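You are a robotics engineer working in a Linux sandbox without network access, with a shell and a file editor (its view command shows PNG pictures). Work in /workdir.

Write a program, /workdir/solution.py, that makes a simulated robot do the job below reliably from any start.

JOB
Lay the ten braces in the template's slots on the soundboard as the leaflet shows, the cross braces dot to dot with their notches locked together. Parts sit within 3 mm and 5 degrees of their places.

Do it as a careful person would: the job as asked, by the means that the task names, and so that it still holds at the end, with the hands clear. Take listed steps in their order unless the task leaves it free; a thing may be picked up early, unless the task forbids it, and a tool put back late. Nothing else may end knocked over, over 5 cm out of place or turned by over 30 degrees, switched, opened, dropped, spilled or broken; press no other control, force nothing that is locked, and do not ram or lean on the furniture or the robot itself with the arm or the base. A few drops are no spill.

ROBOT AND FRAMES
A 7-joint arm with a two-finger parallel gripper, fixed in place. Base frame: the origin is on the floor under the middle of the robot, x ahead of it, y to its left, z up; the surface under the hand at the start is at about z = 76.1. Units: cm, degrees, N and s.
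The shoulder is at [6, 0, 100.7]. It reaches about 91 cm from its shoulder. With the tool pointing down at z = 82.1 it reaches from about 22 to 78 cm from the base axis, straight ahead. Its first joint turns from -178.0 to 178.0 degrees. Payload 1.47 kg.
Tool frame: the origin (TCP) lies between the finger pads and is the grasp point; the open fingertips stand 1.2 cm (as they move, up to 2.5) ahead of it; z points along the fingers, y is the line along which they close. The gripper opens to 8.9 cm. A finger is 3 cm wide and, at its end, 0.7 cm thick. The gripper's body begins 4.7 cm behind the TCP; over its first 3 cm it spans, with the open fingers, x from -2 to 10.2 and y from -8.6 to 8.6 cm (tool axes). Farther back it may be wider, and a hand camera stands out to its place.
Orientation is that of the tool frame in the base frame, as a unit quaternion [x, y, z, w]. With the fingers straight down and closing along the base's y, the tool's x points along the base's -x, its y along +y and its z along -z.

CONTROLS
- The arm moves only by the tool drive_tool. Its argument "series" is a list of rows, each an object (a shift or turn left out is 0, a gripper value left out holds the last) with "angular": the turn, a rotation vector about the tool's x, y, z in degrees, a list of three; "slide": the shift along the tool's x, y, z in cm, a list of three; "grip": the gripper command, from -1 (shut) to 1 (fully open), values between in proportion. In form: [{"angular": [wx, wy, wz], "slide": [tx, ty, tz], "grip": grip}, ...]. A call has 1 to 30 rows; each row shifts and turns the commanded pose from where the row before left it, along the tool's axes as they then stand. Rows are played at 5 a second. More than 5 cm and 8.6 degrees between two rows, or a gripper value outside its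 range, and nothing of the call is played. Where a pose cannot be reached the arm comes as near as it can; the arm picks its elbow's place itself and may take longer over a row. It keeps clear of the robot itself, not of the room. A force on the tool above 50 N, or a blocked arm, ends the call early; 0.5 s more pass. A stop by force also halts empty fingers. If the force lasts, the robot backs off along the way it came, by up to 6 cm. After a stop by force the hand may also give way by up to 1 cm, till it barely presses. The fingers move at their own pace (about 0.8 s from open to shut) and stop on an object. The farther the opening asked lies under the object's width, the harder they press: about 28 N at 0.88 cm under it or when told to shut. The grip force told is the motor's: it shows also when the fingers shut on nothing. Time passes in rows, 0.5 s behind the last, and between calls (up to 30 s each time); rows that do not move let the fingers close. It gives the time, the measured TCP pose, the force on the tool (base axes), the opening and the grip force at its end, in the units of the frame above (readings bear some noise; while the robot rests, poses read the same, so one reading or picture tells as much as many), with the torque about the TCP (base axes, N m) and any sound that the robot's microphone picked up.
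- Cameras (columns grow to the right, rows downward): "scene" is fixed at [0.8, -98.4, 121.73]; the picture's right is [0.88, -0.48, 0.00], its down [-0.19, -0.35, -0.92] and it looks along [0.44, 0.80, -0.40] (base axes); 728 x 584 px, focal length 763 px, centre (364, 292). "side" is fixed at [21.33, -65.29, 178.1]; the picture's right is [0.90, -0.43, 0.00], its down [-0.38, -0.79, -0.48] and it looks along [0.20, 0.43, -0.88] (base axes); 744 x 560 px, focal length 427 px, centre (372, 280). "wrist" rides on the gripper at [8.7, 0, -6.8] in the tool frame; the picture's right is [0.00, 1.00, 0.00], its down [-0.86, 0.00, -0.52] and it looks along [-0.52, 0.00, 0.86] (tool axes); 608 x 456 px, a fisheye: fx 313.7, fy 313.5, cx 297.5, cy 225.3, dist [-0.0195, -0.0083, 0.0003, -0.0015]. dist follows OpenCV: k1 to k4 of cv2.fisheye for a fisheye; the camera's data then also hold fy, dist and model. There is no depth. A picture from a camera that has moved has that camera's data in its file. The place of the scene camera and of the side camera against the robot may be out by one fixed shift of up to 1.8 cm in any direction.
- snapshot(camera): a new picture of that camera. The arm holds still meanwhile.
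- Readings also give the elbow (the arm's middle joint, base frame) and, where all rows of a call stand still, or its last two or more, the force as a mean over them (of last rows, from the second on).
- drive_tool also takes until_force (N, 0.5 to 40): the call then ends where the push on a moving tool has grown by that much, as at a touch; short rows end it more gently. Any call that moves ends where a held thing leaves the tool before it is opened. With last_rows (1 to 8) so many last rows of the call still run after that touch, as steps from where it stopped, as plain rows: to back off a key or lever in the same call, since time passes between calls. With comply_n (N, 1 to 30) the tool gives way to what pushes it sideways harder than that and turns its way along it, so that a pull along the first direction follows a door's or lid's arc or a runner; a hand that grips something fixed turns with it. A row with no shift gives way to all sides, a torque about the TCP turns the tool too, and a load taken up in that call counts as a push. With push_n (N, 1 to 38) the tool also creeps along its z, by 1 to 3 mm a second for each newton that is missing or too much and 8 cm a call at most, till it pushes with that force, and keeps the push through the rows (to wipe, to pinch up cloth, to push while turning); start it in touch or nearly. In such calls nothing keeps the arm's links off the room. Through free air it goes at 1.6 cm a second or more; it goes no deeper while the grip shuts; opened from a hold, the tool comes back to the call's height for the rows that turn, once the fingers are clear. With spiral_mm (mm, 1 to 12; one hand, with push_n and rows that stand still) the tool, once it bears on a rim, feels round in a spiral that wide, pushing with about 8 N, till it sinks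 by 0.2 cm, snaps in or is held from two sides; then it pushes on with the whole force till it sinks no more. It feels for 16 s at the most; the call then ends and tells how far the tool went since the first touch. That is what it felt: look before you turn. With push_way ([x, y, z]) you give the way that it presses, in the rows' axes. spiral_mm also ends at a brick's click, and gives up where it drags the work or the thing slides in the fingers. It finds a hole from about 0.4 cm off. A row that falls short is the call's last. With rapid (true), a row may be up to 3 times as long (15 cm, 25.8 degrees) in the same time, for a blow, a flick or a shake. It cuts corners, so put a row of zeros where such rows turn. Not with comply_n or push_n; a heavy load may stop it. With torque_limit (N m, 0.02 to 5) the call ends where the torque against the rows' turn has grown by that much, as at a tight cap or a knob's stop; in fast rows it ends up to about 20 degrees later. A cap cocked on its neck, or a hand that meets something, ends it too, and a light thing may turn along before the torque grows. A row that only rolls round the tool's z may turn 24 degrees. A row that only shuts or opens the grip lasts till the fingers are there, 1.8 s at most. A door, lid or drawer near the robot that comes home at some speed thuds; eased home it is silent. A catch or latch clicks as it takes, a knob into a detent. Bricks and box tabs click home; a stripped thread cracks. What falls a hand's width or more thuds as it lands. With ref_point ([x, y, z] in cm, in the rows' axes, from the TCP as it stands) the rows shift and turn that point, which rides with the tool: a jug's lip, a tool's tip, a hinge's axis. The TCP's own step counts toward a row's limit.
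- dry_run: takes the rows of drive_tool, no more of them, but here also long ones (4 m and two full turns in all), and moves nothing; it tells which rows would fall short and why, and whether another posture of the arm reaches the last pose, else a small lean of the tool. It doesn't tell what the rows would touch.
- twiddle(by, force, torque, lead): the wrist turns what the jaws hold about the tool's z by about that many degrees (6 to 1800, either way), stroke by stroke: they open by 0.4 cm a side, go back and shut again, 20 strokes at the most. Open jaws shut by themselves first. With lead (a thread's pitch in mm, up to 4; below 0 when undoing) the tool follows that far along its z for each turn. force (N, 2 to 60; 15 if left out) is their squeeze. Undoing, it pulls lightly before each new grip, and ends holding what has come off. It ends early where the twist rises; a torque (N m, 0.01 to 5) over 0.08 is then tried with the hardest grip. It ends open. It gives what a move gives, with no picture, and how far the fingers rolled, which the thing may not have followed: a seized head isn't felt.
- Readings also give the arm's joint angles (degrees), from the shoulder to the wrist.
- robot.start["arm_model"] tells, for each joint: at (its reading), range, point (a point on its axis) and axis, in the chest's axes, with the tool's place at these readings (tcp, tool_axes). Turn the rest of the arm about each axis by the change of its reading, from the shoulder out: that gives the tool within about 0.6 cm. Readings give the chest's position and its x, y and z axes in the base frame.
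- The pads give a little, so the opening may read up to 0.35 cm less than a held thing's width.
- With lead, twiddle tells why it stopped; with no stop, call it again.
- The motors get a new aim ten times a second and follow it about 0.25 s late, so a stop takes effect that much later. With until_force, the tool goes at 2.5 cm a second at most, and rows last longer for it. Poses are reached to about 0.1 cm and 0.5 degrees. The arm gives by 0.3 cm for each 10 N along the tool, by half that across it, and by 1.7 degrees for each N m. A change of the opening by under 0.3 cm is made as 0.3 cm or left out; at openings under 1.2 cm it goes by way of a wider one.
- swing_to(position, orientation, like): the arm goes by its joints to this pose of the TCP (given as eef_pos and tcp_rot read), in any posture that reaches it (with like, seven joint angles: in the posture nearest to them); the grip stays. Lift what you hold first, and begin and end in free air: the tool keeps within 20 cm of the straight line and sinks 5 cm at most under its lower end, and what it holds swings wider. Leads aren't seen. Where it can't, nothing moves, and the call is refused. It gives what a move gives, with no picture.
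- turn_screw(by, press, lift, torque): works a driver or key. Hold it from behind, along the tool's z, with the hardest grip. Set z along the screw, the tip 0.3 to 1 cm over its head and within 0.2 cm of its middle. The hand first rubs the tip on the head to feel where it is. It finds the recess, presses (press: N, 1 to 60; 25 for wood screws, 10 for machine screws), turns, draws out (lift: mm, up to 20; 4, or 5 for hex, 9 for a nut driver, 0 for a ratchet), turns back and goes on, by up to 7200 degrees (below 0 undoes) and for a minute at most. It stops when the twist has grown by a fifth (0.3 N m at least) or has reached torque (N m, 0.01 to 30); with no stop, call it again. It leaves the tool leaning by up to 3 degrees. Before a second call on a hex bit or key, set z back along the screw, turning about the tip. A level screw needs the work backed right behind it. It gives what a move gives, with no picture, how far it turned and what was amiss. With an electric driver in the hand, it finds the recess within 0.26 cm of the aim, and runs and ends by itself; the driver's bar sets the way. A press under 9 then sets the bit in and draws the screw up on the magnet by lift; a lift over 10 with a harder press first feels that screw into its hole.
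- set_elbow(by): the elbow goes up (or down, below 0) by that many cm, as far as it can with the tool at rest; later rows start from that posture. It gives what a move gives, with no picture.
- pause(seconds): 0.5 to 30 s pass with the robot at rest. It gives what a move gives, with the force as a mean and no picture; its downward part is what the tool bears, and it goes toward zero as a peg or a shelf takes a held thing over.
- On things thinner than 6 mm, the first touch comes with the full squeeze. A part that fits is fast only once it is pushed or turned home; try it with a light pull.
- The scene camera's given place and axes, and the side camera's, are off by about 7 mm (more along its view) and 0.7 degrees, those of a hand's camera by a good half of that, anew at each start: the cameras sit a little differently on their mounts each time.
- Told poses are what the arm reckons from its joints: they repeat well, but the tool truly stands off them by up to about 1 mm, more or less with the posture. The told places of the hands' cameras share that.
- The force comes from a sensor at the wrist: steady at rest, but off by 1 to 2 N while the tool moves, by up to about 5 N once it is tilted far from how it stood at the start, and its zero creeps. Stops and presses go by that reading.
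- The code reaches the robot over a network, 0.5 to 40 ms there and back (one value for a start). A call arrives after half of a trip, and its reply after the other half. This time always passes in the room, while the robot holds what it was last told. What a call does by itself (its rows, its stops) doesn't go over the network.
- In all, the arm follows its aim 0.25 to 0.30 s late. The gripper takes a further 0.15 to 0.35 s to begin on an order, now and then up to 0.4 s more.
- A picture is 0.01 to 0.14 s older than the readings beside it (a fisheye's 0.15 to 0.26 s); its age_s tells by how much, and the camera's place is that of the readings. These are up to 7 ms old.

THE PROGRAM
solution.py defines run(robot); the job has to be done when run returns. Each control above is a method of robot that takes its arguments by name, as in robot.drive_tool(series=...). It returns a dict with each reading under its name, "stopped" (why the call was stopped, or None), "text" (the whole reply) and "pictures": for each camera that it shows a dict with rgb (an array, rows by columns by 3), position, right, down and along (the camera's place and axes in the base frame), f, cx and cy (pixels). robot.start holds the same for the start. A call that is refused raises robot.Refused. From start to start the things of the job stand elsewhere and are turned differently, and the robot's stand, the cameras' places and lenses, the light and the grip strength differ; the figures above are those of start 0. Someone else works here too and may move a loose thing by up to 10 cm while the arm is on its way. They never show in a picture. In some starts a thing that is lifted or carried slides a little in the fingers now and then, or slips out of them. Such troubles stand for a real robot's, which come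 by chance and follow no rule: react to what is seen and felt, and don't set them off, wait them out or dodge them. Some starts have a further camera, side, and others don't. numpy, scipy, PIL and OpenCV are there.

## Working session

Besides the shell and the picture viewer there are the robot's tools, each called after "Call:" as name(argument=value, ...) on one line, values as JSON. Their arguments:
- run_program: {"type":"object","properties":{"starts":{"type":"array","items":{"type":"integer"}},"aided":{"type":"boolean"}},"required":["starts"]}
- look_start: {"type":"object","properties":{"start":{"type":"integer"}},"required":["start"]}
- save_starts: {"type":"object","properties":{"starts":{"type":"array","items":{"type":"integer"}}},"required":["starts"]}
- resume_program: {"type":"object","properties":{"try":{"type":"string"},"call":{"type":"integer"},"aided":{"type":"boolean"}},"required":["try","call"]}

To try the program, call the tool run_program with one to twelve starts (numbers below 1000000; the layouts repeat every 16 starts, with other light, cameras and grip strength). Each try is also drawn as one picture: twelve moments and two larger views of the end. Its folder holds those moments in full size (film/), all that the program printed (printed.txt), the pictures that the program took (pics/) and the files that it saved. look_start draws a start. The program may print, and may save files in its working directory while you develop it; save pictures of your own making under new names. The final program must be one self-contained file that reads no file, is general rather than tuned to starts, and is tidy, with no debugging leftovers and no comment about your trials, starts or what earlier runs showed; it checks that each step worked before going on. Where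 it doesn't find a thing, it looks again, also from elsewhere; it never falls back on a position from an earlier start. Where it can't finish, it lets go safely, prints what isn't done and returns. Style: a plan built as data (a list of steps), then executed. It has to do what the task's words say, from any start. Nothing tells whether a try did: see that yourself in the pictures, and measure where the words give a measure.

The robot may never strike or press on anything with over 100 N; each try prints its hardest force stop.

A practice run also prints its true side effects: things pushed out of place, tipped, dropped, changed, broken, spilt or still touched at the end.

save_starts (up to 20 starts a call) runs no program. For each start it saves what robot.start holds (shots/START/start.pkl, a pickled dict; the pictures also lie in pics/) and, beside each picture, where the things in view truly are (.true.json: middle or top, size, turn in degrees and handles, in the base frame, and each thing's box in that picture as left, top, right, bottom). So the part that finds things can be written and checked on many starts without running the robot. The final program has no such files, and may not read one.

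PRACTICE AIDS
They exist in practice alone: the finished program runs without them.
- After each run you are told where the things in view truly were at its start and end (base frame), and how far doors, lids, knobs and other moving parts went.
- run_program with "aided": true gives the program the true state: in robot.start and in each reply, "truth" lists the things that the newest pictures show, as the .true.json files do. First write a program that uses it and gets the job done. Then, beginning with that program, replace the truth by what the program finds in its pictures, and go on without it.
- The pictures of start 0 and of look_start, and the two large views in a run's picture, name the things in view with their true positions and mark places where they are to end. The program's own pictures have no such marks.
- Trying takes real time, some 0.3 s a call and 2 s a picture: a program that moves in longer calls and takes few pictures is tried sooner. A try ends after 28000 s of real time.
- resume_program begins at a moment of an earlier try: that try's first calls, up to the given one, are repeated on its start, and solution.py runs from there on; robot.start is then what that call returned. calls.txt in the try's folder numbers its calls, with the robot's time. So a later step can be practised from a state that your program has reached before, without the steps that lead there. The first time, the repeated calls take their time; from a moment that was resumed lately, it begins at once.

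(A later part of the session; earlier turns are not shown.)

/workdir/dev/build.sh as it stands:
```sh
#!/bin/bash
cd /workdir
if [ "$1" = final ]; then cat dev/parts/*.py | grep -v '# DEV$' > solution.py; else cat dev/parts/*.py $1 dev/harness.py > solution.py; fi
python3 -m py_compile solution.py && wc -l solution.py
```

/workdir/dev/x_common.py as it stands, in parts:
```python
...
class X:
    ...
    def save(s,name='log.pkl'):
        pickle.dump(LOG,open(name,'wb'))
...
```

Call:
run_program(starts=[100,101,102,103,104,105,106,107,108,109,110,111])

```text
start 100: the program ran to its end; ended at 433 s after 280 calls; force stops 0; side effects: none; picture: runs/055_start100/film.png
truly, at the start (base frame, cm): red-dotted cross brace middle [24.0, 50.3, 74.8], turned 45.0 degrees; blue-dotted cross brace middle [19.1, 51.8, 74.8], turned 45.0 degrees; long tone bar middle [19.3, 70.9, 74.7], turned -79.0 degrees; short tone bar middle [83.2, 13.4, 74.7], turned -153.0 degrees; wide transverse brace middle [65.4, 10.8, 74.8], turned 40.0 degrees; narrow transverse brace middle [59.8, -3.3, 74.7], turned -51.0 degrees; finger brace middle [36.0, 14.5, 74.7], turned -80.0 degrees; finger brace middle [56.9, -7.6, 74.7], turned 159.0 degrees; finger brace middle [41.6, 6.6, 74.7], turned 153.0 degrees; finger brace middle [82.6, 3.6, 74.7], turned -55.0 degrees
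truly, at the end (base frame, cm): red-dotted cross brace middle [41.3, 28.3, 76.9], turned 0.0 degrees; blue-dotted cross brace middle [44.6, 31.6, 76.9], turned -90.0 degrees; long tone bar middle [34.6, 39.0, 76.8], turned -114.0 degrees; short tone bar middle [29.0, 38.6, 76.8], turned -112.0 degrees; wide transverse brace middle [54.2, 18.6, 76.9], turned 45.0 degrees; narrow transverse brace middle [57.2, 15.6, 76.8], turned 45.0 degrees; finger brace middle [36.4, 25.1, 76.8], turned -120.0 degrees; finger brace middle [47.8, 36.5, 76.8], turned -150.0 degrees; finger brace middle [32.1, 25.1, 76.8], turned -120.0 degrees; finger brace middle [47.8, 40.8, 76.8], turned 30.0 degrees; leaflet middle [66.9, 45.2, 87.3], turned -48.0 degrees
All ten braces sit in their slots.

start 101: the program ran to its end; ended at 496 s after 320 calls; force stops 0; side effects: none; picture: runs/055_start101/film.png
truly, at the start (base frame, cm): red-dotted cross brace middle [42.1, 18.2, 74.8], turned -172.0 degrees; blue-dotted cross brace middle [41.0, 24.1, 74.8], turned -3.0 degrees; long tone bar middle [54.3, 35.0, 74.7], turned -36.0 degrees; short tone bar middle [56.1, -57.4, 74.7], turned -120.0 degrees; wide transverse brace middle [49.5, -37.8, 74.8], turned 2.0 degrees; narrow transverse brace middle [66.9, -49.8, 74.7], turned 103.0 degrees; finger brace middle [37.6, -44.4, 74.7], turned -84.0 degrees; finger brace middle [28.2, -45.8, 74.7], turned -88.0 degrees; finger brace middle [41.4, -47.1, 74.7], turned 72.0 degrees; finger brace middle [25.2, -38.8, 74.7], turned 77.0 degrees
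truly, at the end (base frame, cm): red-dotted cross brace middle [39.2, -9.2, 76.9], turned -45.0 degrees; blue-dotted cross brace middle [43.8, -9.2, 76.9], turned -135.0 degrees; long tone bar middle [42.1, 3.1, 76.8], turned 21.0 degrees; short tone bar middle [37.8, 6.9, 76.8], turned 23.0 degrees; wide transverse brace middle [41.4, -25.2, 76.9], turned 0.0 degrees; narrow transverse brace middle [41.4, -29.4, 76.8], turned 180.0 degrees; finger brace middle [30.4, -5.0, 76.8], turned -165.0 degrees; finger brace middle [49.6, -8.1, 76.8], turned -15.0 degrees; finger brace middle [52.7, -5.0, 76.8], turned 165.0 degrees; finger brace middle [33.6, -8.0, 76.8], turned -165.0 degrees; leaflet middle [76.8, -18.8, 87.3], turned -84.0 degrees
All ten braces sit in their slots.

start 102: the program ran to its end; ended at 444 s after 292 calls; force stops 0; side effects: none; picture: runs/055_start102/film.png
truly, at the start (base frame, cm): red-dotted cross brace middle [21.6, 62.6, 74.8], turned 40.0 degrees; blue-dotted cross brace middle [16.6, 67.0, 74.8], turned -133.0 degrees; long tone bar middle [4.9, 73.1, 74.7], turned -72.0 degrees; short tone bar middle [76.1, -2.1, 74.7], turned -159.0 degrees; wide transverse brace middle [78.1, 32.3, 74.8], turned -128.0 degrees; narrow transverse brace middle [69.9, 14.5, 74.7], turned 41.0 degrees; finger brace middle [31.0, 24.3, 74.7], turned -72.0 degrees; finger brace middle [56.5, 16.3, 74.7], turned -153.0 degrees; finger brace middle [53.3, 2.8, 74.7], turned -59.0 degrees; finger brace middle [67.0, 29.5, 74.7], turned -123.0 degrees
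truly, at the end (base frame, cm): red-dotted cross brace middle [37.7, 38.8, 76.9], turned 0.0 degrees; blue-dotted cross brace middle [41.0, 42.1, 76.9], turned -90.0 degrees; long tone bar middle [31.0, 49.6, 76.8], turned -114.0 degrees; short tone bar middle [25.5, 49.3, 76.8], turned -112.0 degrees; wide transverse brace middle [50.7, 29.2, 76.9], turned 45.0 degrees; narrow transverse brace middle [53.6, 26.2, 76.8], turned 45.0 degrees; finger brace middle [32.9, 35.7, 76.8], turned -120.0 degrees; finger brace middle [28.6, 35.7, 76.8], turned -120.0 degrees; finger brace middle [44.3, 51.3, 76.8], turned 30.0 degrees; finger brace middle [44.2, 47.0, 76.8], turned -150.0 degrees; leaflet middle [68.6, 62.6, 87.3], turned -41.0 degrees
All ten braces sit in their slots.

start 103: the program ran to its end; ended at 550 s after 337 calls; force stops 0; side effects: none; picture: runs/055_start103/film.png
truly, at the start (base frame, cm): red-dotted cross brace middle [40.5, 35.0, 74.8], turned 0.0 degrees; blue-dotted cross brace middle [42.6, 31.8, 74.8], turned 178.0 degrees; long tone bar middle [40.9, 44.4, 74.7], turned 170.0 degrees; short tone bar middle [64.0, -36.8, 74.7], turned -128.0 degrees; wide transverse brace middle [37.9, -46.3, 74.8], turned -172.0 degrees; narrow transverse brace middle [38.1, -25.8, 74.7], turned -4.0 degrees; finger brace middle [29.1, -31.9, 74.7], turned -78.0 degrees; finger brace middle [50.2, -28.8, 74.7], turned -132.0 degrees; finger brace middle [47.1, -21.8, 74.7], turned 9.0 degrees; finger brace middle [26.8, -23.8, 74.7], turned 31.0 degrees
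truly, at the end (base frame, cm): red-dotted cross brace middle [39.2, 5.7, 76.9], turned -45.0 degrees; blue-dotted cross brace middle [43.8, 5.7, 76.9], turned -135.0 degrees; long tone bar middle [42.0, 18.1, 76.8], turned -159.0 degrees; short tone bar middle [37.9, 21.8, 76.8], turned -157.0 degrees; wide transverse brace middle [41.5, -10.2, 76.9], turned 180.0 degrees; narrow transverse brace middle [41.4, -14.4, 76.8], turned 0.0 degrees; finger brace middle [49.5, 6.9, 76.8], turned -15.0 degrees; finger brace middle [52.6, 10.1, 76.8], turned 165.0 degrees; finger brace middle [33.5, 7.0, 76.8], turned 15.0 degrees; finger brace middle [30.5, 10.1, 76.8], turned 15.0 degrees; leaflet middle [71.1, 16.0, 87.3], turned -86.0 degrees
All ten braces sit in their slots.

start 104: the program ran to its end; ended at 529 s after 352 calls; force stops 0; side effects: none; picture: runs/055_start104/film.png
truly, at the start (base frame, cm): red-dotted cross brace middle [48.6, 17.3, 74.8], turned -2.0 degrees; blue-dotted cross brace middle [36.8, 25.2, 74.8], turned 7.0 degrees; long tone bar middle [50.6, 33.1, 74.7], turned 157.0 degrees; short tone bar middle [36.4, -59.5, 74.7], turned -45.0 degrees; wide transverse brace middle [58.4, -47.1, 74.8], turned 0.0 degrees; narrow transverse brace middle [51.2, -39.8, 74.7], turned -1.0 degrees; finger brace middle [24.2, -33.2, 74.7], turned 105.0 degrees; finger brace middle [30.1, -35.0, 74.7], turned 168.0 degrees; finger brace middle [38.9, -39.7, 74.7], turned -127.0 degrees; finger brace middle [33.8, -44.2, 74.7], turned -9.0 degrees; leaflet middle [73.5, -9.6, 87.3], turned -75.0 degrees
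truly, at the end (base frame, cm): red-dotted cross brace middle [39.2, -9.2, 76.9], turned -45.0 degrees; blue-dotted cross brace middle [43.8, -9.2, 76.9], turned -135.0 degrees; long tone bar middle [42.1, 3.1, 76.8], turned -159.0 degrees; short tone bar middle [37.8, 6.9, 76.8], turned 23.0 degrees; wide transverse brace middle [41.5, -25.2, 76.9], turned 0.0 degrees; narrow transverse brace middle [41.5, -29.4, 76.8], turned 0.0 degrees; finger brace middle [33.5, -8.0, 76.8], turned -165.0 degrees; finger brace middle [30.4, -5.0, 76.8], turned 15.0 degrees; finger brace middle [49.6, -8.0, 76.8], turned -15.0 degrees; finger brace middle [52.7, -5.0, 76.8], turned -15.0 degrees; leaflet middle [73.5, -9.6, 87.3], turned -75.0 degrees
The finger brace: it has slid in the fingers.
All ten braces sit in their slots.

start 105: the program ran to its end; ended at 429 s after 285 calls; force stops 0; side effects: none; picture: runs/055_start105/film.png
truly, at the start (base frame, cm): red-dotted cross brace middle [14.8, 59.3, 74.8], turned -134.0 degrees; blue-dotted cross brace middle [15.8, 68.1, 74.8], turned 40.0 degrees; long tone bar middle [4.6, 71.4, 74.7], turned -127.0 degrees; short tone bar middle [62.7, 2.1, 74.7], turned 41.0 degrees; wide transverse brace middle [62.0, 8.2, 74.8], turned 46.0 degrees; narrow transverse brace middle [71.1, 38.2, 74.7], turned 53.0 degrees; finger brace middle [61.3, 18.3, 74.7], turned -23.0 degrees; finger brace middle [32.9, 15.2, 74.7], turned 139.0 degrees; finger brace middle [53.7, 13.5, 74.7], turned 41.0 degrees; finger brace middle [72.8, 3.9, 74.7], turned 35.0 degrees
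truly, at the end (base frame, cm): red-dotted cross brace middle [34.2, 35.3, 76.9], turned 0.0 degrees; blue-dotted cross brace middle [37.4, 38.6, 76.9], turned -90.0 degrees; long tone bar middle [27.6, 46.1, 76.8], turned -114.0 degrees; short tone bar middle [22.0, 45.9, 76.8], turned 68.0 degrees; wide transverse brace middle [47.1, 25.7, 76.9], turned 45.0 degrees; narrow transverse brace middle [50.1, 22.7, 76.8], turned 45.0 degrees; finger brace middle [40.8, 43.5, 76.8], turned 30.0 degrees; finger brace middle [29.4, 32.2, 76.8], turned -120.0 degrees; finger brace middle [25.1, 32.2, 76.8], turned 60.0 degrees; finger brace middle [40.8, 47.9, 76.8], turned 30.0 degrees; leaflet middle [56.1, 65.6, 87.3], turned -37.0 degrees
All ten braces sit in their slots.

start 106: the program ran to its end; ended at 428 s after 283 calls; force stops 0; side effects: none; picture: runs/055_start106/film.png
truly, at the start (base frame, cm): red-dotted cross brace middle [46.4, 16.8, 74.8], turned 7.0 degrees; blue-dotted cross brace middle [47.0, 24.1, 74.8], turned -6.0 degrees; long tone bar middle [67.7, 34.6, 74.7], turned 112.0 degrees; short tone bar middle [32.3, -43.0, 74.7], turned -63.0 degrees; wide transverse brace middle [63.0, -17.6, 74.8], turned 81.0 degrees; narrow transverse brace middle [42.6, -49.0, 74.7], turned 53.0 degrees; finger brace middle [47.9, -63.5, 74.7], turned 137.0 degrees; finger brace middle [60.3, -39.6, 74.7], turned 21.0 degrees; finger brace middle [30.1, -31.6, 74.7], turned -35.0 degrees; finger brace middle [64.9, -49.8, 74.7], turned -66.0 degrees
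truly, at the end (base frame, cm): red-dotted cross brace middle [44.1, -9.2, 76.9], turned -45.0 degrees; blue-dotted cross brace middle [48.7, -9.3, 76.9], turned -135.0 degrees; long tone bar middle [47.0, 3.1, 76.8], turned 21.0 degrees; short tone bar middle [42.8, 6.8, 76.8], turned 23.0 degrees; wide transverse brace middle [46.4, -25.2, 76.9], turned 180.0 degrees; narrow transverse brace middle [46.4, -29.4, 76.8], turned -180.0 degrees; finger brace middle [57.6, -4.9, 76.8], turned 165.0 degrees; finger brace middle [35.4, -4.9, 76.8], turned 15.0 degrees; finger brace middle [38.5, -8.1, 76.8], turned 15.0 degrees; finger brace middle [54.6, -8.1, 76.8], turned -15.0 degrees; leaflet middle [79.7, -15.0, 87.3], turned -94.0 degrees
All ten braces sit in their slots.

start 107: the program ran to its end; ended at 604 s after 363 calls; force stops 0; side effects: none; picture: runs/055_start107/film.png
truly, at the start (base frame, cm): red-dotted cross brace middle [10.0, 64.5, 74.8], turned 63.0 degrees; blue-dotted cross brace middle [-0.5, 72.2, 74.8], turned 23.0 degrees; long tone bar middle [18.1, 59.9, 74.7], turned 46.0 degrees; short tone bar middle [55.8, 40.5, 74.7], turned 151.0 degrees; wide transverse brace middle [73.7, 30.7, 74.8], turned -116.0 degrees; narrow transverse brace middle [79.4, 5.5, 74.7], turned 38.0 degrees; finger brace middle [54.8, -4.2, 74.7], turned -95.0 degrees; finger brace middle [58.6, 18.1, 74.7], turned 77.0 degrees; finger brace middle [64.9, -3.7, 74.7], turned 118.0 degrees; finger brace middle [52.5, 11.4, 74.7], turned -9.0 degrees
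truly, at the end (base frame, cm): red-dotted cross brace middle [34.2, 35.3, 76.9], turned 0.0 degrees; blue-dotted cross brace middle [37.5, 38.5, 76.9], turned -90.0 degrees; long tone bar middle [27.6, 46.1, 76.8], turned 66.0 degrees; short tone bar middle [21.9, 45.7, 76.8], turned -112.0 degrees; wide transverse brace middle [47.1, 25.7, 76.9], turned 45.0 degrees; narrow transverse brace middle [50.1, 22.6, 76.8], turned 45.0 degrees; finger brace middle [40.7, 47.9, 76.8], turned -150.0 degrees; finger brace middle [25.1, 32.1, 76.8], turned 60.0 degrees; finger brace middle [40.7, 43.6, 76.8], turned -150.0 degrees; finger brace middle [29.3, 32.2, 76.8], turned 60.0 degrees; leaflet middle [59.9, 62.7, 87.3], turned -58.0 degrees
The finger brace: it has slid in the fingers.
All ten braces sit in their slots.

start 108: the program ran to its end; ended at 594 s after 399 calls; force stops 1, the hardest at 50 N; side effects: none; picture: runs/055_start108/film.png
truly, at the start (base frame, cm): red-dotted cross brace middle [45.6, 47.3, 74.8], turned -166.0 degrees; blue-dotted cross brace middle [48.2, 28.0, 74.8], turned 4.0 degrees; long tone bar middle [54.0, 23.4, 74.7], turned -2.0 degrees; short tone bar middle [63.7, -43.7, 74.7], turned 6.0 degrees; wide transverse brace middle [48.6, -33.6, 74.8], turned -7.0 degrees; narrow transverse brace middle [58.8, -56.1, 74.7], turned -90.0 degrees; finger brace middle [41.9, -43.6, 74.7], turned -164.0 degrees; finger brace middle [29.9, -13.2, 74.7], turned 115.0 degrees; finger brace middle [36.1, -51.7, 74.7], turned -178.0 degrees; finger brace middle [53.1, -43.0, 74.7], turned -77.0 degrees
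truly, at the end (base frame, cm): red-dotted cross brace middle [44.2, -4.2, 76.9], turned -45.0 degrees; blue-dotted cross brace middle [48.8, -4.2, 76.9], turned -135.0 degrees; long tone bar middle [47.1, 8.1, 76.8], turned 21.0 degrees; short tone bar middle [42.9, 11.8, 76.8], turned 24.0 degrees; wide transverse brace middle [46.4, -20.2, 76.9], turned 0.0 degrees; narrow transverse brace middle [46.5, -24.5, 76.8], turned 0.0 degrees; finger brace middle [35.5, 0.0, 76.8], turned -165.0 degrees; finger brace middle [57.6, 0.1, 76.8], turned 165.0 degrees; finger brace middle [54.6, -3.0, 76.8], turned 165.0 degrees; finger brace middle [38.5, -3.0, 76.8], turned 15.0 degrees; leaflet middle [83.5, -5.4, 87.3], turned -71.0 degrees
The finger brace: it has slid in the fingers.
The narrow transverse brace: it slipped out of the fingers.
All ten braces sit in their slots.

start 109: the program ran to its end; ended at 429 s after 294 calls; force stops 0; side effects: none; picture: runs/055_start109/film.png
truly, at the start (base frame, cm): red-dotted cross brace middle [22.8, 57.9, 74.8], turned 49.0 degrees; blue-dotted cross brace middle [17.0, 60.0, 74.8], turned 47.0 degrees; long tone bar middle [7.7, 65.5, 74.7], turned -173.0 degrees; short tone bar middle [74.7, -2.8, 74.7], turned -146.0 degrees; wide transverse brace middle [65.6, 13.8, 74.8], turned -85.0 degrees; narrow transverse brace middle [78.9, 7.3, 74.7], turned -134.0 degrees; finger brace middle [65.5, -6.8, 74.7], turned -42.0 degrees; finger brace middle [42.5, 4.5, 74.7], turned 136.0 degrees; finger brace middle [30.7, 18.7, 74.7], turned 145.0 degrees; finger brace middle [59.5, 1.2, 74.7], turned 156.0 degrees
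truly, at the end (base frame, cm): red-dotted cross brace middle [37.7, 31.9, 76.9], turned 0.0 degrees; blue-dotted cross brace middle [41.0, 35.2, 76.9], turned -90.0 degrees; long tone bar middle [31.1, 42.6, 76.8], turned -114.0 degrees; short tone bar middle [25.4, 42.3, 76.8], turned -112.0 degrees; wide transverse brace middle [50.7, 22.2, 76.9], turned -135.0 degrees; narrow transverse brace middle [53.6, 19.2, 76.8], turned -135.0 degrees; finger brace middle [44.2, 44.3, 76.8], turned 30.0 degrees; finger brace middle [28.6, 28.7, 76.8], turned -120.0 degrees; finger brace middle [32.9, 28.7, 76.8], turned -120.0 degrees; finger brace middle [44.2, 40.0, 76.8], turned -150.0 degrees; leaflet middle [65.9, 59.4, 87.3], turned -34.0 degrees
All ten braces sit in their slots.

start 110: the program ran to its end; ended at 386 s after 273 calls; force stops 0; side effects: none; picture: runs/055_start110/film.png
truly, at the start (base frame, cm): red-dotted cross brace middle [42.9, 36.8, 74.8], turned 1.0 degrees; blue-dotted cross brace middle [44.7, 55.9, 74.8], turned 26.0 degrees; long tone bar middle [42.0, 43.7, 74.7], turned -21.0 degrees; short tone bar middle [55.2, -33.1, 74.7], turned -33.0 degrees; wide transverse brace middle [66.7, -16.8, 74.8], turned -86.0 degrees; narrow transverse brace middle [41.3, -39.7, 74.7], turned -70.0 degrees; finger brace middle [31.4, -18.4, 74.7], turned 135.0 degrees; finger brace middle [38.6, -25.5, 74.7], turned 91.0 degrees; finger brace middle [29.4, -4.7, 74.7], turned -44.0 degrees; finger brace middle [34.4, -34.0, 74.7], turned 116.0 degrees; leaflet middle [77.1, 16.6, 87.3], turned -87.0 degrees
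truly, at the end (base frame, cm): red-dotted cross brace middle [44.2, 5.8, 76.9], turned -45.0 degrees; blue-dotted cross brace middle [48.8, 5.8, 76.9], turned -135.0 degrees; long tone bar middle [47.1, 18.1, 76.8], turned 21.0 degrees; short tone bar middle [42.8, 21.8, 76.8], turned 23.0 degrees; wide transverse brace middle [46.5, -10.2, 76.9], turned 0.0 degrees; narrow transverse brace middle [46.4, -14.5, 76.8], turned 0.0 degrees; finger brace middle [35.5, 10.1, 76.8], turned -165.0 degrees; finger brace middle [54.6, 7.0, 76.8], turned 165.0 degrees; finger brace middle [38.5, 7.0, 76.8], turned 15.0 degrees; finger brace middle [57.7, 10.0, 76.8], turned 165.0 degrees; leaflet middle [77.1, 16.6, 87.3], turned -87.0 degrees
All ten braces sit in their slots.

start 111: the program ran to its end; ended at 432 s after 301 calls; force stops 0; side effects: none; picture: runs/055_start111/film.png
truly, at the start (base frame, cm): red-dotted cross brace middle [36.9, 23.7, 74.8], turned 177.0 degrees; blue-dotted cross brace middle [44.2, 33.4, 74.8], turned 1.0 degrees; long tone bar middle [58.7, 40.4, 74.7], turned 6.0 degrees; short tone bar middle [44.8, -52.0, 74.7], turned -46.0 degrees; wide transverse brace middle [48.0, -31.3, 74.8], turned 9.0 degrees; narrow transverse brace middle [57.0, -55.1, 74.7], turned -80.0 degrees; finger brace middle [71.2, -37.9, 74.7], turned -140.0 degrees; finger brace middle [31.1, -52.0, 74.7], turned 62.0 degrees; finger brace middle [53.7, -39.3, 74.7], turned 72.0 degrees; finger brace middle [25.1, -25.1, 74.7], turned -14.0 degrees
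truly, at the end (base frame, cm): red-dotted cross brace middle [39.2, -4.2, 76.9], turned -45.0 degrees; blue-dotted cross brace middle [43.8, -4.3, 76.9], turned -135.0 degrees; long tone bar middle [42.0, 8.1, 76.8], turned 21.0 degrees; short tone bar middle [37.8, 11.8, 76.8], turned 23.0 degrees; wide transverse brace middle [41.5, -20.2, 76.9], turned 0.0 degrees; narrow transverse brace middle [41.5, -24.4, 76.8], turned 0.0 degrees; finger brace middle [52.6, 0.0, 76.8], turned -15.0 degrees; finger brace middle [49.5, -3.0, 76.8], turned 165.0 degrees; finger brace middle [30.3, 0.0, 76.8], turned 15.0 degrees; finger brace middle [33.5, -3.0, 76.8], turned 15.0 degrees; leaflet middle [75.4, -9.5, 87.3], turned -105.0 degrees
All ten braces sit in their slots.
```

```bash
cd /workdir; ls runs/055_start108 runs/055_start108/film; ls runs/055_start108/pics | wc -l; cat runs/055_start108/printed.txt; grep -n -i "stop\|force" runs/055_start108/calls.txt | grep -v until_force | head -20; head -5 runs/055_start108/calls.txt | cut -c1-250; cat dev/final_state.py; ls shots | head -30; ls shots/0 shots/0/pics
```

```text
runs/055_start108:
calls.txt
film
film.png
pics
printed.txt
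solution.py

runs/055_start108/film:
00_0s.png
01_25s.png
02_60s.png
03_88s.png
04_116s.png
05_144s.png
06_195s.png
07_247s.png
08_305s.png
09_378s.png
10_498s.png
11_594s.png
220
The finger brace: it has slid in the fingers.
The narrow transverse brace: it slipped out of the fingers.
All ten braces sit in their slots.
1 4.9 s swing_to
2 5.9 s pause
3 5.9 s snapshot
4 8.5 s swing_to
5 9.6 s pause
"""true end state of each aided run: tilt and height of every brace"""
import sys,glob,pickle
for p in sys.argv[1:]:
  for d in sorted(glob.glob(f'/workdir/runs/{p}_start*')):
    L=pickle.load(open(d+'/log.pkl','rb')); last={}
    T=[x[2]['truth'] for x in L if isinstance(x[2],dict) and x[2].get('truth')]
    if not T: continue
    B=[t for t in T[-1] if 'leaflet' not in t['name'] and 'foot_top_z' in t]
    print(d[-11:],len(B),'seen; odd:',[(t['name'][:6],t['tilt'],t['foot_top_z']) for t in B if t['tilt']>0 or t['foot_top_z'][0]!=76.1 or t['foot_top_z'][1]>76.16+t['size'][2]+0.06])
0
1
10
11
12
13
14
15
2
3
4
5
6
7
8
9
shots/0:
pics
start.pkl

shots/0/pics:
000_scene.json
000_scene.png
000_scene.true.json
000_side.json
000_side.png
000_side.true.json
000_wrist.json
000_wrist.png
000_wrist.true.json
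```

View /workdir/runs/055_start108/film.png

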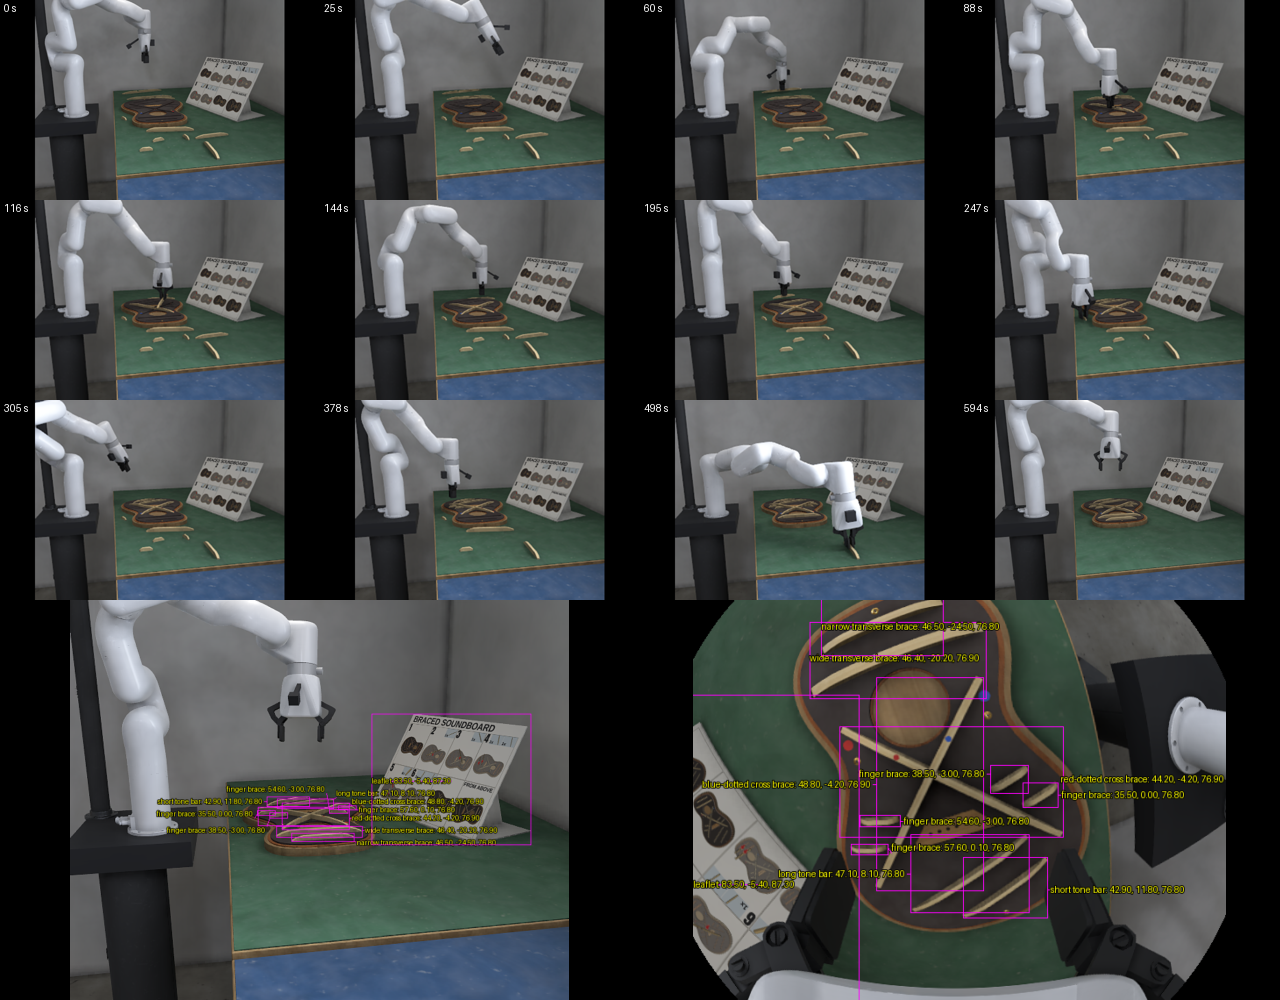

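```bash
cd /workdir; sed -n 225,400p runs/055_start108/calls.txt | awk '{printf "%s:%s:%s  ", $1,$2,substr($4,1,5)} END {print ""}'; cp solution.py /tmp/final_055.py; dev/build.sh
```

```text
225:358.1:drive  226:359.6:drive  227:365.4:drive  228:366.5:pause  229:366.5:snaps  230:368.1:drive  231:369.9:drive  232:369.9:snaps  233:371.2:drive  234:371.2:snaps  235:373.9:drive  236:375.0:drive  237:376.8:drive  238:378.2:drive  239:378.2:snaps  240:381.2:swing  241:382.3:pause  242:384.2:drive  243:384.2:snaps  244:385.5:drive  245:387.5:drive  246:387.5:snaps  247:390.1:drive  248:391.3:drive  249:391.4:snaps  250:392.9:drive  251:394.5:drive  252:400.7:drive  253:401.8:pause  254:401.8:snaps  255:403.4:drive  256:405.4:drive  257:405.4:snaps  258:408.5:drive  259:409.7:drive  260:411.4:drive  261:412.8:drive  262:412.9:snaps  263:414.3:swing  264:415.3:pause  265:416.9:drive  266:416.9:snaps  267:419.8:swing  268:420.9:pause  269:420.9:snaps  270:423.8:swing  271:424.8:pause  272:427.0:drive  273:427.0:snaps  274:428.5:drive  275:430.4:drive  276:430.5:snaps  277:432.9:drive  278:434.1:drive  279:434.1:snaps  280:435.5:drive  281:437.1:drive  282:440.9:drive  283:441.9:pause  284:441.9:snaps  285:443.6:drive  286:445.3:drive  287:445.4:snaps  288:448.4:drive  289:449.5:drive  290:451.3:drive  291:452.7:drive  292:452.7:snaps  293:455.4:swing  294:456.4:pause  295:458.4:drive  296:458.4:snaps  297:459.8:drive  298:461.8:drive  299:461.8:snaps  300:464.4:drive  301:465.6:drive  302:465.6:snaps  303:467.2:drive  304:468.8:drive  305:471.8:drive  306:472.8:pause  307:472.9:snaps  308:474.2:drive  309:476.0:drive  310:476.1:snaps  311:479.1:drive  312:480.3:drive  313:482.1:drive  314:483.4:drive  315:483.5:snaps  316:487.4:swing  317:488.5:pause  318:489.7:drive  319:489.7:snaps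  320:491.8:drive  321:493.8:drive  322:493.8:snaps  323:496.4:drive  324:497.8:drive  325:497.8:snaps  326:499.4:drive  327:500.8:drive  328:502.4:drive  329:504.2:drive  330:507.1:swing  331:508.1:pause  332:508.1:snaps  333:509.5:swing  334:510.5:pause  335:510.6:snaps  336:513.5:swing  337:514.6:pause  338:514.6:snaps  339:519.8:swing  340:520.8:pause  341:520.8:snaps  342:524.1:swing  343:525.2:pause  344:525.2:snaps  345:528.0:swing  346:529.0:pause  347:530.6:drive  348:530.6:snaps  349:532.2:drive  350:534.0:drive  351:534.0:snaps  352:535.8:drive  353:537.7:swing  354:538.8:pause  355:540.5:drive  356:540.6:snaps  357:543.2:swing  358:544.3:pause  359:545.8:drive  360:545.9:snaps  361:547.2:drive  362:549.0:drive  363:549.0:snaps  364:551.6:drive  365:552.8:drive  366:552.8:snaps  367:554.2:drive  368:555.6:drive  369:560.2:drive  370:561.2:pause  371:561.3:snaps  372:562.7:drive  373:564.5:drive  374:564.5:snaps  375:565.7:drive  376:565.8:snaps  377:567.0:drive  378:567.0:snaps  379:568.3:drive  380:568.3:snaps  381:571.2:drive  382:572.4:drive  383:574.2:drive  384:575.5:drive  385:575.6:snaps  386:577.4:drive  387:579.8:swing  388:580.8:pause  389:580.9:snaps  390:583.0:swing  391:584.0:pause  392:584.1:snaps  393:587.0:swing  394:588.1:pause  395:588.1:snaps  396:593.3:swing  397:594.3:pause  398:594.4:snaps  
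1907 solution.py
```

Call:
run_program(starts=[108], aided=true)

```text
start 108: the program ran to its end; ended at 487 s after 329 calls; force stops 0; side effects: none; picture: runs/056_start108/film.png
truly, at the start (base frame, cm): red-dotted cross brace middle [45.6, 47.3, 74.8], turned -166.0 degrees; blue-dotted cross brace middle [48.2, 28.0, 74.8], turned 4.0 degrees; long tone bar middle [54.0, 23.4, 74.7], turned -2.0 degrees; short tone bar middle [63.7, -43.7, 74.7], turned 6.0 degrees; wide transverse brace middle [48.6, -33.6, 74.8], turned -7.0 degrees; narrow transverse brace middle [58.8, -56.1, 74.7], turned -90.0 degrees; finger brace middle [41.9, -43.6, 74.7], turned -164.0 degrees; finger brace middle [29.9, -13.2, 74.7], turned 115.0 degrees; finger brace middle [36.1, -51.7, 74.7], turned -178.0 degrees; finger brace middle [53.1, -43.0, 74.7], turned -77.0 degrees
truly, at the end (base frame, cm): red-dotted cross brace middle [44.2, -4.2, 76.9], turned -45.0 degrees; blue-dotted cross brace middle [48.8, -4.2, 76.9], turned -135.0 degrees; long tone bar middle [47.0, 8.0, 76.8], turned 21.0 degrees; short tone bar middle [42.8, 11.8, 76.8], turned 24.0 degrees; wide transverse brace middle [46.4, -20.2, 76.9], turned 0.0 degrees; narrow transverse brace middle [46.4, -24.4, 76.8], turned 0.0 degrees; finger brace middle [54.6, -3.0, 76.8], turned 165.0 degrees; finger brace middle [38.5, -3.0, 76.8], turned -165.0 degrees; finger brace middle [57.7, 0.1, 76.8], turned 165.0 degrees; finger brace middle [35.5, 0.0, 76.8], turned 15.0 degrees; leaflet middle [83.5, -5.4, 87.3], turned -71.0 degrees
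The finger brace: it slipped out of the fingers.
All ten braces sit in their slots.
```

```bash
cd /workdir; ls runs/055_start108/pics | tail -60 | tr '\n' ' '; echo; python3 - <<'EOF'
import glob
from PIL import Image, ImageDraw
fs=sorted(glob.glob('/workdir/runs/055_start108/pics/*wrist.png'))
print(len(fs))
import re
calls=[l.split() for l in open('/workdir/runs/055_start108/calls.txt')]
snaps=[int(c[0]) for c in calls if c[3].startswith('snap')]
print(len(snaps))
m=dict(zip(snaps,fs[-len(snaps):]))
sel=[319,322,325,332,335,338,341,344,348]
W=Image.new('RGB',(608*3,456*3))
for i,c in enumerate(sel):
    im=Image.open(m[c]).convert('RGB'); ImageDraw.Draw(im).text((5,5),str(c),fill='yellow'); W.paste(im,(608*(i%3),456*(i//3)))
W.resize((1368,1026)).save('/tmp/m108.png')
EOF
```

```text
338_wrist.json 338_wrist.png 341_wrist.json 341_wrist.png 344_wrist.json 344_wrist.png 350_wrist.json 350_wrist.png 353_wrist.json 353_wrist.png 358_wrist.json 358_wrist.png 362_wrist.json 362_wrist.png 365_wrist.json 365_wrist.png 369_wrist.json 369_wrist.png 376_wrist.json 376_wrist.png 379_wrist.json 379_wrist.png 382_wrist.json 382_wrist.png 385_wrist.json 385_wrist.png 389_wrist.json 389_wrist.png 393_wrist.json 393_wrist.png 396_wrist.json 396_wrist.png 401_wrist.json 401_wrist.png 405_wrist.json 405_wrist.png 408_wrist.json 408_wrist.png 412_wrist.json 412_wrist.png 417_wrist.json 417_wrist.png 420_wrist.json 420_wrist.png 422_wrist.json 422_wrist.png 424_wrist.json 424_wrist.png 426_wrist.json 426_wrist.png 431_wrist.json 431_wrist.png 435_wrist.json 435_wrist.png 439_wrist.json 439_wrist.png 442_wrist.json 442_wrist.png 445_wrist.json 445_wrist.png 
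108
107
```

View /tmp/m108.png

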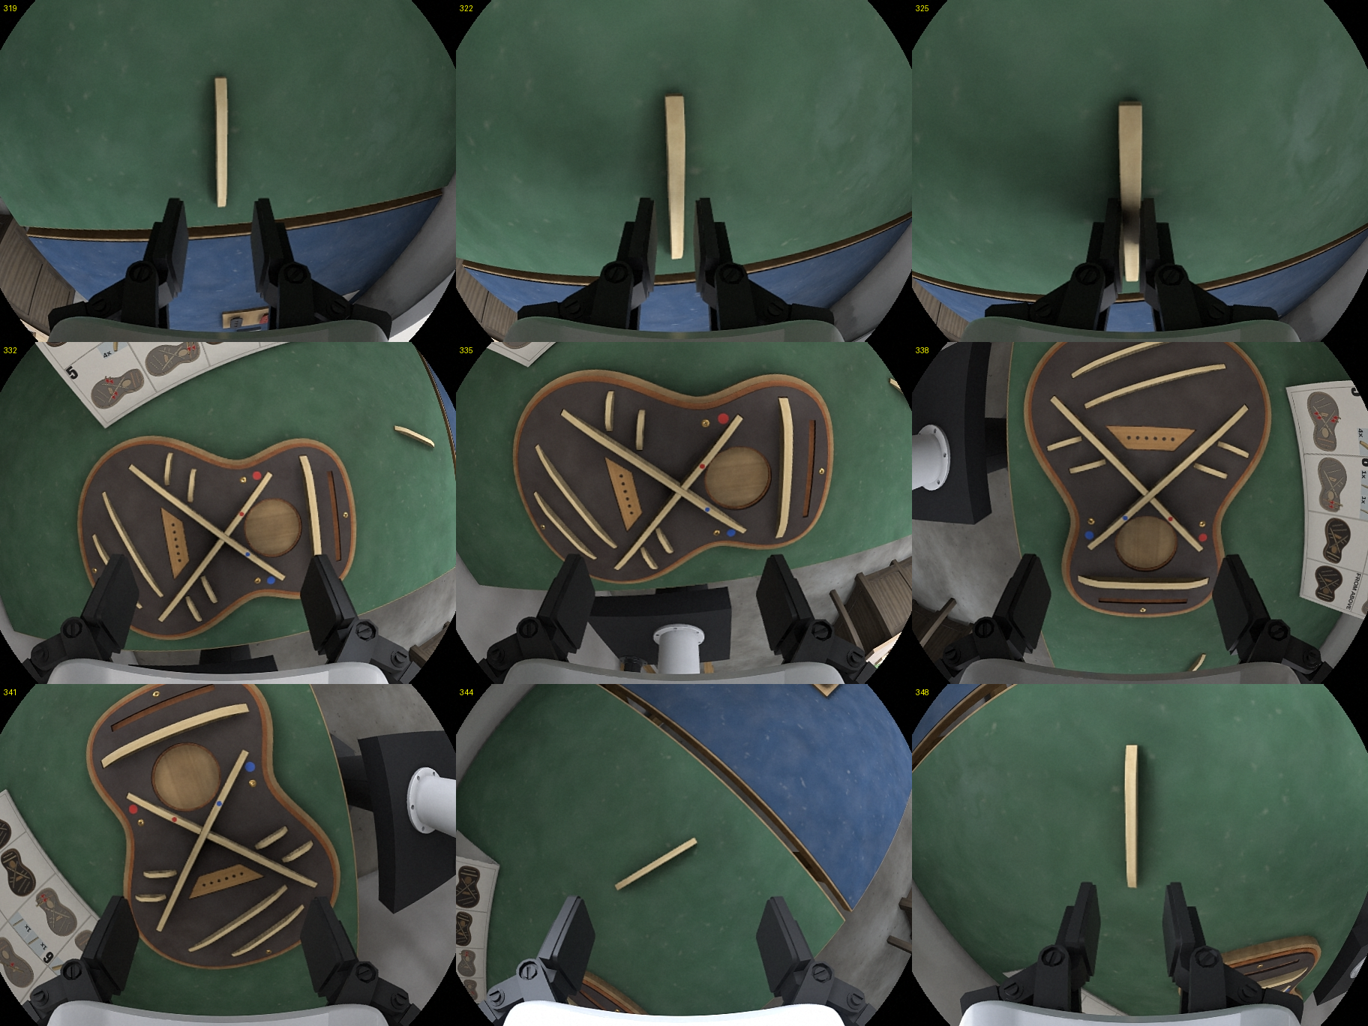

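```bash
cd /workdir; sed -n 1,225p runs/055_start108/calls.txt | awk '{printf "%s:%.1f:%s  ", $1,$2-p,substr($4,1,2); p=$2} END {print ""}'; ls runs/055_start108/pics | grep png | tr '\n' ' ' | sed 's/_wrist.png//g'; cat runs/055_start108/pics/350_wrist.json; grep -E "STOPPED|TROUBLE|TEXT" runs/056_start108/trace.txt | cut -c1-200; grep -l "50 N\|above 50\|force on the tool" runs/04*/trace.txt runs/05*/trace.txt | head
```

```text
1:4.9:sw  2:1.0:pa  3:0.0:sn  4:2.6:sw  5:1.1:pa  6:0.0:sn  7:3.2:sw  8:1.0:pa  9:0.1:sn  10:5.5:sw  11:1.1:pa  12:0.0:sn  13:4.8:sw  14:1.0:pa  15:0.1:sn  16:3.6:sw  17:1.0:pa  18:0.1:sn  19:4.4:sw  20:1.0:pa  21:0.1:sn  22:11.9:sw  23:1.0:pa  24:1.6:dr  25:0.0:sn  26:1.4:dr  27:2.0:dr  28:0.1:sn  29:2.6:dr  30:1.1:dr  31:0.1:sn  32:1.6:dr  33:1.5:dr  34:6.7:dr  35:6.6:dr  36:2.1:dr  37:1.1:pa  38:0.0:sn  39:1.4:dr  40:1.8:dr  41:0.0:sn  42:1.3:dr  43:0.0:sn  44:1.3:dr  45:0.0:sn  46:1.2:dr  47:0.1:sn  48:2.9:dr  49:1.2:dr  50:1.2:dr  51:1.8:dr  52:1.3:dr  53:0.1:sn  54:2.3:sw  55:1.1:pa  56:1.5:dr  57:0.1:sn  58:1.6:dr  59:1.9:dr  60:0.1:sn  61:2.6:dr  62:1.2:dr  63:0.0:sn  64:1.6:dr  65:1.6:dr  66:6.6:dr  67:2.2:dr  68:1.0:pa  69:0.0:sn  70:1.5:dr  71:1.5:dr  72:0.1:sn  73:6.6:dr  74:2.2:dr  75:1.6:dr  76:1.7:dr  77:1.4:dr  78:0.0:sn  79:2.9:sw  80:1.1:pa  81:1.5:dr  82:0.1:sn  83:1.3:dr  84:2.0:dr  85:0.0:sn  86:2.6:dr  87:1.2:dr  88:0.0:sn  89:1.6:dr  90:1.6:dr  91:3.4:dr  92:1.0:pa  93:0.1:sn  94:1.4:dr  95:1.8:dr  96:0.0:sn  97:3.6:dr  98:1.5:dr  99:1.7:dr  100:1.4:dr  101:0.0:sn  102:3.5:sw  103:1.0:pa  104:2.2:dr  105:0.0:sn  106:1.4:dr  107:2.0:dr  108:0.0:sn  109:2.4:dr  110:1.2:dr  111:0.0:sn  112:1.6:dr  113:1.4:dr  114:6.6:dr  115:1.8:dr  116:1.0:pa  117:0.1:sn  118:1.4:dr  119:1.7:dr  120:0.1:sn  121:1.2:dr  122:0.0:sn  123:2.8:dr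  124:5.4:dr  125:0.8:sw  126:4.8:dr  127:0.8:sw  128:1.1:dr  129:1.8:dr  130:1.4:dr  131:0.0:sn  132:1.8:dr  133:2.1:sw  134:1.0:pa  135:0.1:sn  136:2.1:sw  137:1.1:pa  138:0.0:sn  139:3.0:sw  140:1.0:pa  141:0.0:sn  142:5.2:sw  143:1.0:pa  144:0.1:sn  145:3.3:sw  146:1.0:pa  147:1.6:dr  148:0.0:sn  149:1.3:dr  150:2.0:dr  151:0.0:sn  152:2.6:dr  153:1.0:dr  154:0.1:sn  155:1.4:dr  156:1.4:dr  157:5.0:dr  158:1.0:pa  159:0.1:sn  160:1.6:dr  161:1.9:dr  162:0.1:sn  163:1.3:dr  164:3.8:dr  165:1.0:pa  166:2.8:dr  167:5.0:dr  168:1.1:dr  169:1.8:dr  170:1.4:dr  171:1.6:dr  172:2.0:sw  173:1.1:pa  174:0.0:sn  175:2.2:sw  176:1.0:pa  177:0.0:sn  178:3.0:sw  179:1.0:pa  180:0.1:sn  181:5.1:sw  182:1.0:pa  183:0.1:sn  184:2.8:sw  185:1.1:pa  186:1.5:dr  187:0.1:sn  188:1.6:sw  189:1.0:pa  190:1.8:dr  191:0.0:sn  192:4.1:sw  193:1.0:pa  194:2.6:dr  195:0.0:sn  196:1.3:dr  197:2.0:dr  198:0.0:sn  199:2.6:dr  200:1.2:dr  201:0.1:sn  202:1.6:dr  203:1.5:dr  204:6.6:dr  205:1.1:pa  206:0.0:sn  207:1.6:dr  208:1.8:dr  209:0.0:sn  210:2.9:dr  211:1.1:dr  212:1.8:dr  213:1.4:dr  214:0.0:sn  215:2.7:sw  216:1.1:pa  217:1.9:dr  218:0.0:sn  219:1.5:dr  220:2.0:dr  221:0.0:sn  222:2.6:dr  223:1.2:dr  224:0.1:sn  225:1.6:dr  
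000_scene.png 000_side.png 000 004 007 011 015 019 023 027 032 036 039 049 053 055 057 059 067 071 075 079 086 090 098 102 106 109 115 118 124 129 132 135 142 146 148 158 163 166 169 173 177 180 184 189 193 206 209 213 216 220 225 229 232 236 241 244 250 254 257 260 266 269 271 277 281 284 287 293 296 301 305 309 314 317 320 325 328 334 338 341 344 350 353 358 362 365 369 376 379 382 385 389 393 396 401 405 408 412 417 420 422 424 426 431 435 439 442 445 {"position": [56.16, -17.97, 88.92], "right": [-0.0046, -1.0, 0.0009], "down": [-0.8563, 0.0044, 0.5164], "along": [-0.5164, 0.0016, -0.8563], "f": 313.7, "cx": 297.5, "cy": 225.3, "fy": 313.5, "dist": [-0.0195, -0.0083, 0.0003, -0.0015], "model": "fisheye", "age_s": 0.164}[149|42] STOPPED drive_tool stopped in row 6: the held thing left the tool; the commanded pose is now the measured one
[149|42] TROUBLE Trouble('it slipped out of the fingers') 
[310|85] STOPPED drive_tool stopped in row 2: it sank and bears again, or is held from two sides; the commanded pose is now the measured one
runs/042_start52/trace.txt
runs/042_start55/trace.txt
runs/043_start49/trace.txt
runs/044_start48/trace.txt
runs/044_start53/trace.txt
runs/045_start48/trace.txt
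runs/045_start51/trace.txt
runs/046_start50/trace.txt
runs/049_start11/trace.txt
runs/049_start32/trace.txt
```

```bash
cd /workdir; grep -h "STOPPED" runs/04[2-9]*/trace.txt runs/05*/trace.txt | sed 's/^\[[0-9|]*\] //; s/row [0-9]*/row N/; s/[0-9.]\+/N/g' | sort | uniq -c | sort -rn | head; for f in runs/047*/trace.txt runs/046*/trace.txt runs/045*/trace.txt; do grep -H -B2 -A1 "50 N\|above 50\|force on the tool" $f | cut -c1-220; done | head -40; cat > solution.py <<'EOF'
def run(robot):
    print(robot.start["text"][:900])
EOF
```

```text
    138 STOPPED drive_tool stopped in row N: the held thing left the tool; the commanded pose is now the measured one
     33 STOPPED drive_tool stopped in row N: it sank and bears again, or is held from two sides; the commanded pose is now the measured one
     11 STOPPED drive_tool stopped in row N: the force on the tool passed its limit at N N (the readings are from after the stop); the commanded pose is now the measured one
runs/046_start50/trace.txt-[115|28] fallen [ 49.839 -19.624  76.934] [28.823  1.306 76.974]
runs/046_start50/trace.txt-[115|28] grasp 3.06 False [ 0.    0.   -2.59  0.    0.    0.  ] [   0.   -0. -180.] [-15.35   -2.298   0.    154.302   0.092  28.075  29.451]
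runs/046_start50/trace.txt:[123|28] STOPPED drive_tool stopped in row 1: the force on the tool passed its limit at 50 N (the readings are from after the stop); the commanded pose is now the measured one
runs/046_start50/trace.txt-[123|28] closed None 0.0 [ 0.187 -0.26  -0.906  0.255  0.096 -0.11 ] [-0.1, -0.2, 0.6]
runs/045_start48/trace.txt-[104|16] V ('push', 0, 0, 0.2) 39 False (4, [76.1, 77.7], -0.01) [-1.15  3.46] => (0, [76.1, 77.7], -0.01)
runs/045_start48/trace.txt-[117|16] V ('push', 10.5, 0, 0.35) 38 True (38, [76.0, 77.8], 0.34) [-0.6   3.51] => (40, [76.0, 77.8], 0.34)
runs/045_start48/trace.txt:[124|16] STOPPED drive_tool stopped in row 1: the force on the tool passed its limit at 50 N (the readings are from after the stop); the commanded pose is now the measured one
runs/045_start48/trace.txt-[127|16] V ('grip', 10.5, -0.3, 0) 40 1.13 (37, [76.0, 77.8], 0.27) [1.2, 1.1, -1.2] => (39, [76.0, 77.8], 0.27)
runs/045_start51/trace.txt-[108|13] V ('push', 0, 0, 0.2) 40 True (40, [76.0, 77.8], -0.26) [0.55 3.15] => (40, [76.0, 77.8], -0.26)
runs/045_start51/trace.txt-[118|13] V ('push', 10.5, 0, 0.7) 40 True (40, [76.0, 77.8], -0.26) [0.6  3.31] => (40, [76.0, 77.8], -0.26)
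runs/045_start51/trace.txt:[125|13] STOPPED drive_tool stopped in row 1: the force on the tool passed its limit at 50 N (the readings are from after the stop); the commanded pose is now the measured one
runs/045_start51/trace.txt-[128|13] V ('grip', 10.5, -0.6, 0) 40 0.97 (34, [76.0, 77.8], 0.24) [1.5, 1.1, 1.6] => (31, [76.1, 77.9], 0.24)
--
runs/045_start51/trace.txt-[290|13] V ('grip', 10.5, -0.3, 0) 40 0.8 (0, [76.1, 77.7], 0.09) [-3.5, -3.1, 2.1] => (0, [76.1, 77.7], 0.09)
runs/045_start51/trace.txt-[306|13] V ('push', 10.5, 0, 0.7) 39 True (39, [76.0, 77.8], -0.26) [0.61 3.29] => (40, [76.0, 77.8], -0.26)
runs/045_start51/trace.txt:[313|13] STOPPED drive_tool stopped in row 1: the force on the tool passed its limit at 50 N (the readings are from after the stop); the commanded pose is now the measured one
runs/045_start51/trace.txt-[314|13] STOPPED drive_tool stopped in row 4: the held thing left the tool; the commanded pose is now the measured one
```

Call:
resume_program(try="055_start108", call=126, aided=true)

```text
start 108: the program ran to its end; ended at 212 s after 0 calls; force stops 0; side effects: br short is still touched; picture: runs/057_start108/film.png
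truly, at the start (base frame, cm): red-dotted cross brace middle [45.6, 47.3, 74.8], turned -166.0 degrees; blue-dotted cross brace middle [48.2, 28.0, 74.8], turned 4.0 degrees; long tone bar middle [54.0, 23.4, 74.7], turned -2.0 degrees; short tone bar middle [63.7, -43.7, 74.7], turned 6.0 degrees; wide transverse brace middle [48.6, -33.6, 74.8], turned -7.0 degrees; narrow transverse brace middle [58.8, -56.1, 74.7], turned -90.0 degrees; finger brace middle [41.9, -43.6, 74.7], turned -164.0 degrees; finger brace middle [29.9, -13.2, 74.7], turned 115.0 degrees; finger brace middle [36.1, -51.7, 74.7], turned -178.0 degrees; finger brace middle [53.1, -43.0, 74.7], turned -77.0 degrees
truly, at the end (base frame, cm): red-dotted cross brace middle [44.2, -4.2, 76.9], turned -45.0 degrees; blue-dotted cross brace middle [48.8, -4.2, 76.9], turned -135.0 degrees; long tone bar middle [47.1, 8.1, 76.8], turned 21.0 degrees; short tone bar middle [42.9, 11.8, 76.8], turned 23.0 degrees; wide transverse brace middle [48.6, -33.6, 74.8], turned -7.0 degrees; narrow transverse brace middle [58.8, -56.1, 74.7], turned -90.0 degrees; finger brace middle [41.9, -43.6, 74.7], turned -164.0 degrees; finger brace middle [29.9, -13.2, 74.7], turned 115.0 degrees; finger brace middle [36.1, -51.7, 74.7], turned -178.0 degrees; finger brace middle [53.1, -43.0, 74.7], turned -77.0 degrees; leaflet middle [83.5, -5.4, 87.3], turned -71.0 degrees
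time_s: 211.8
eef_pos: [42.88, 11.72, 79.49]
tcp_rot: [0.98, 0.201, 0.005, -0.007]
ft_force: [-0.2, 0.0, 0.8]
mean force: [-1.1, -1.2, 4.95]
wrist_torque: [0.05, 0.0, 0.03]
finger_gap: 0.65
finger_force: 21.6
joint angles: [3.0, 3.1, 14.2, 146.5, -0.2, 29.9, -5.8]
elbow: [12.61, 1.61, 129.69]
joints allow a turn about the tool's z of: [180.0, -170.0]
the tool went since the first touch: [-0.05, -0.18, 0.0]
chest position: [-0.01, 0.01, 100.7]
chest axes: [[1.0, 0.0, 0.0], [0.0, 1.0, 0.0], [0.0, 0.0, 1.0]]
stopped in row 2: it sank and bears again, or is held from two sides; the commanded pose is now the measured one
```

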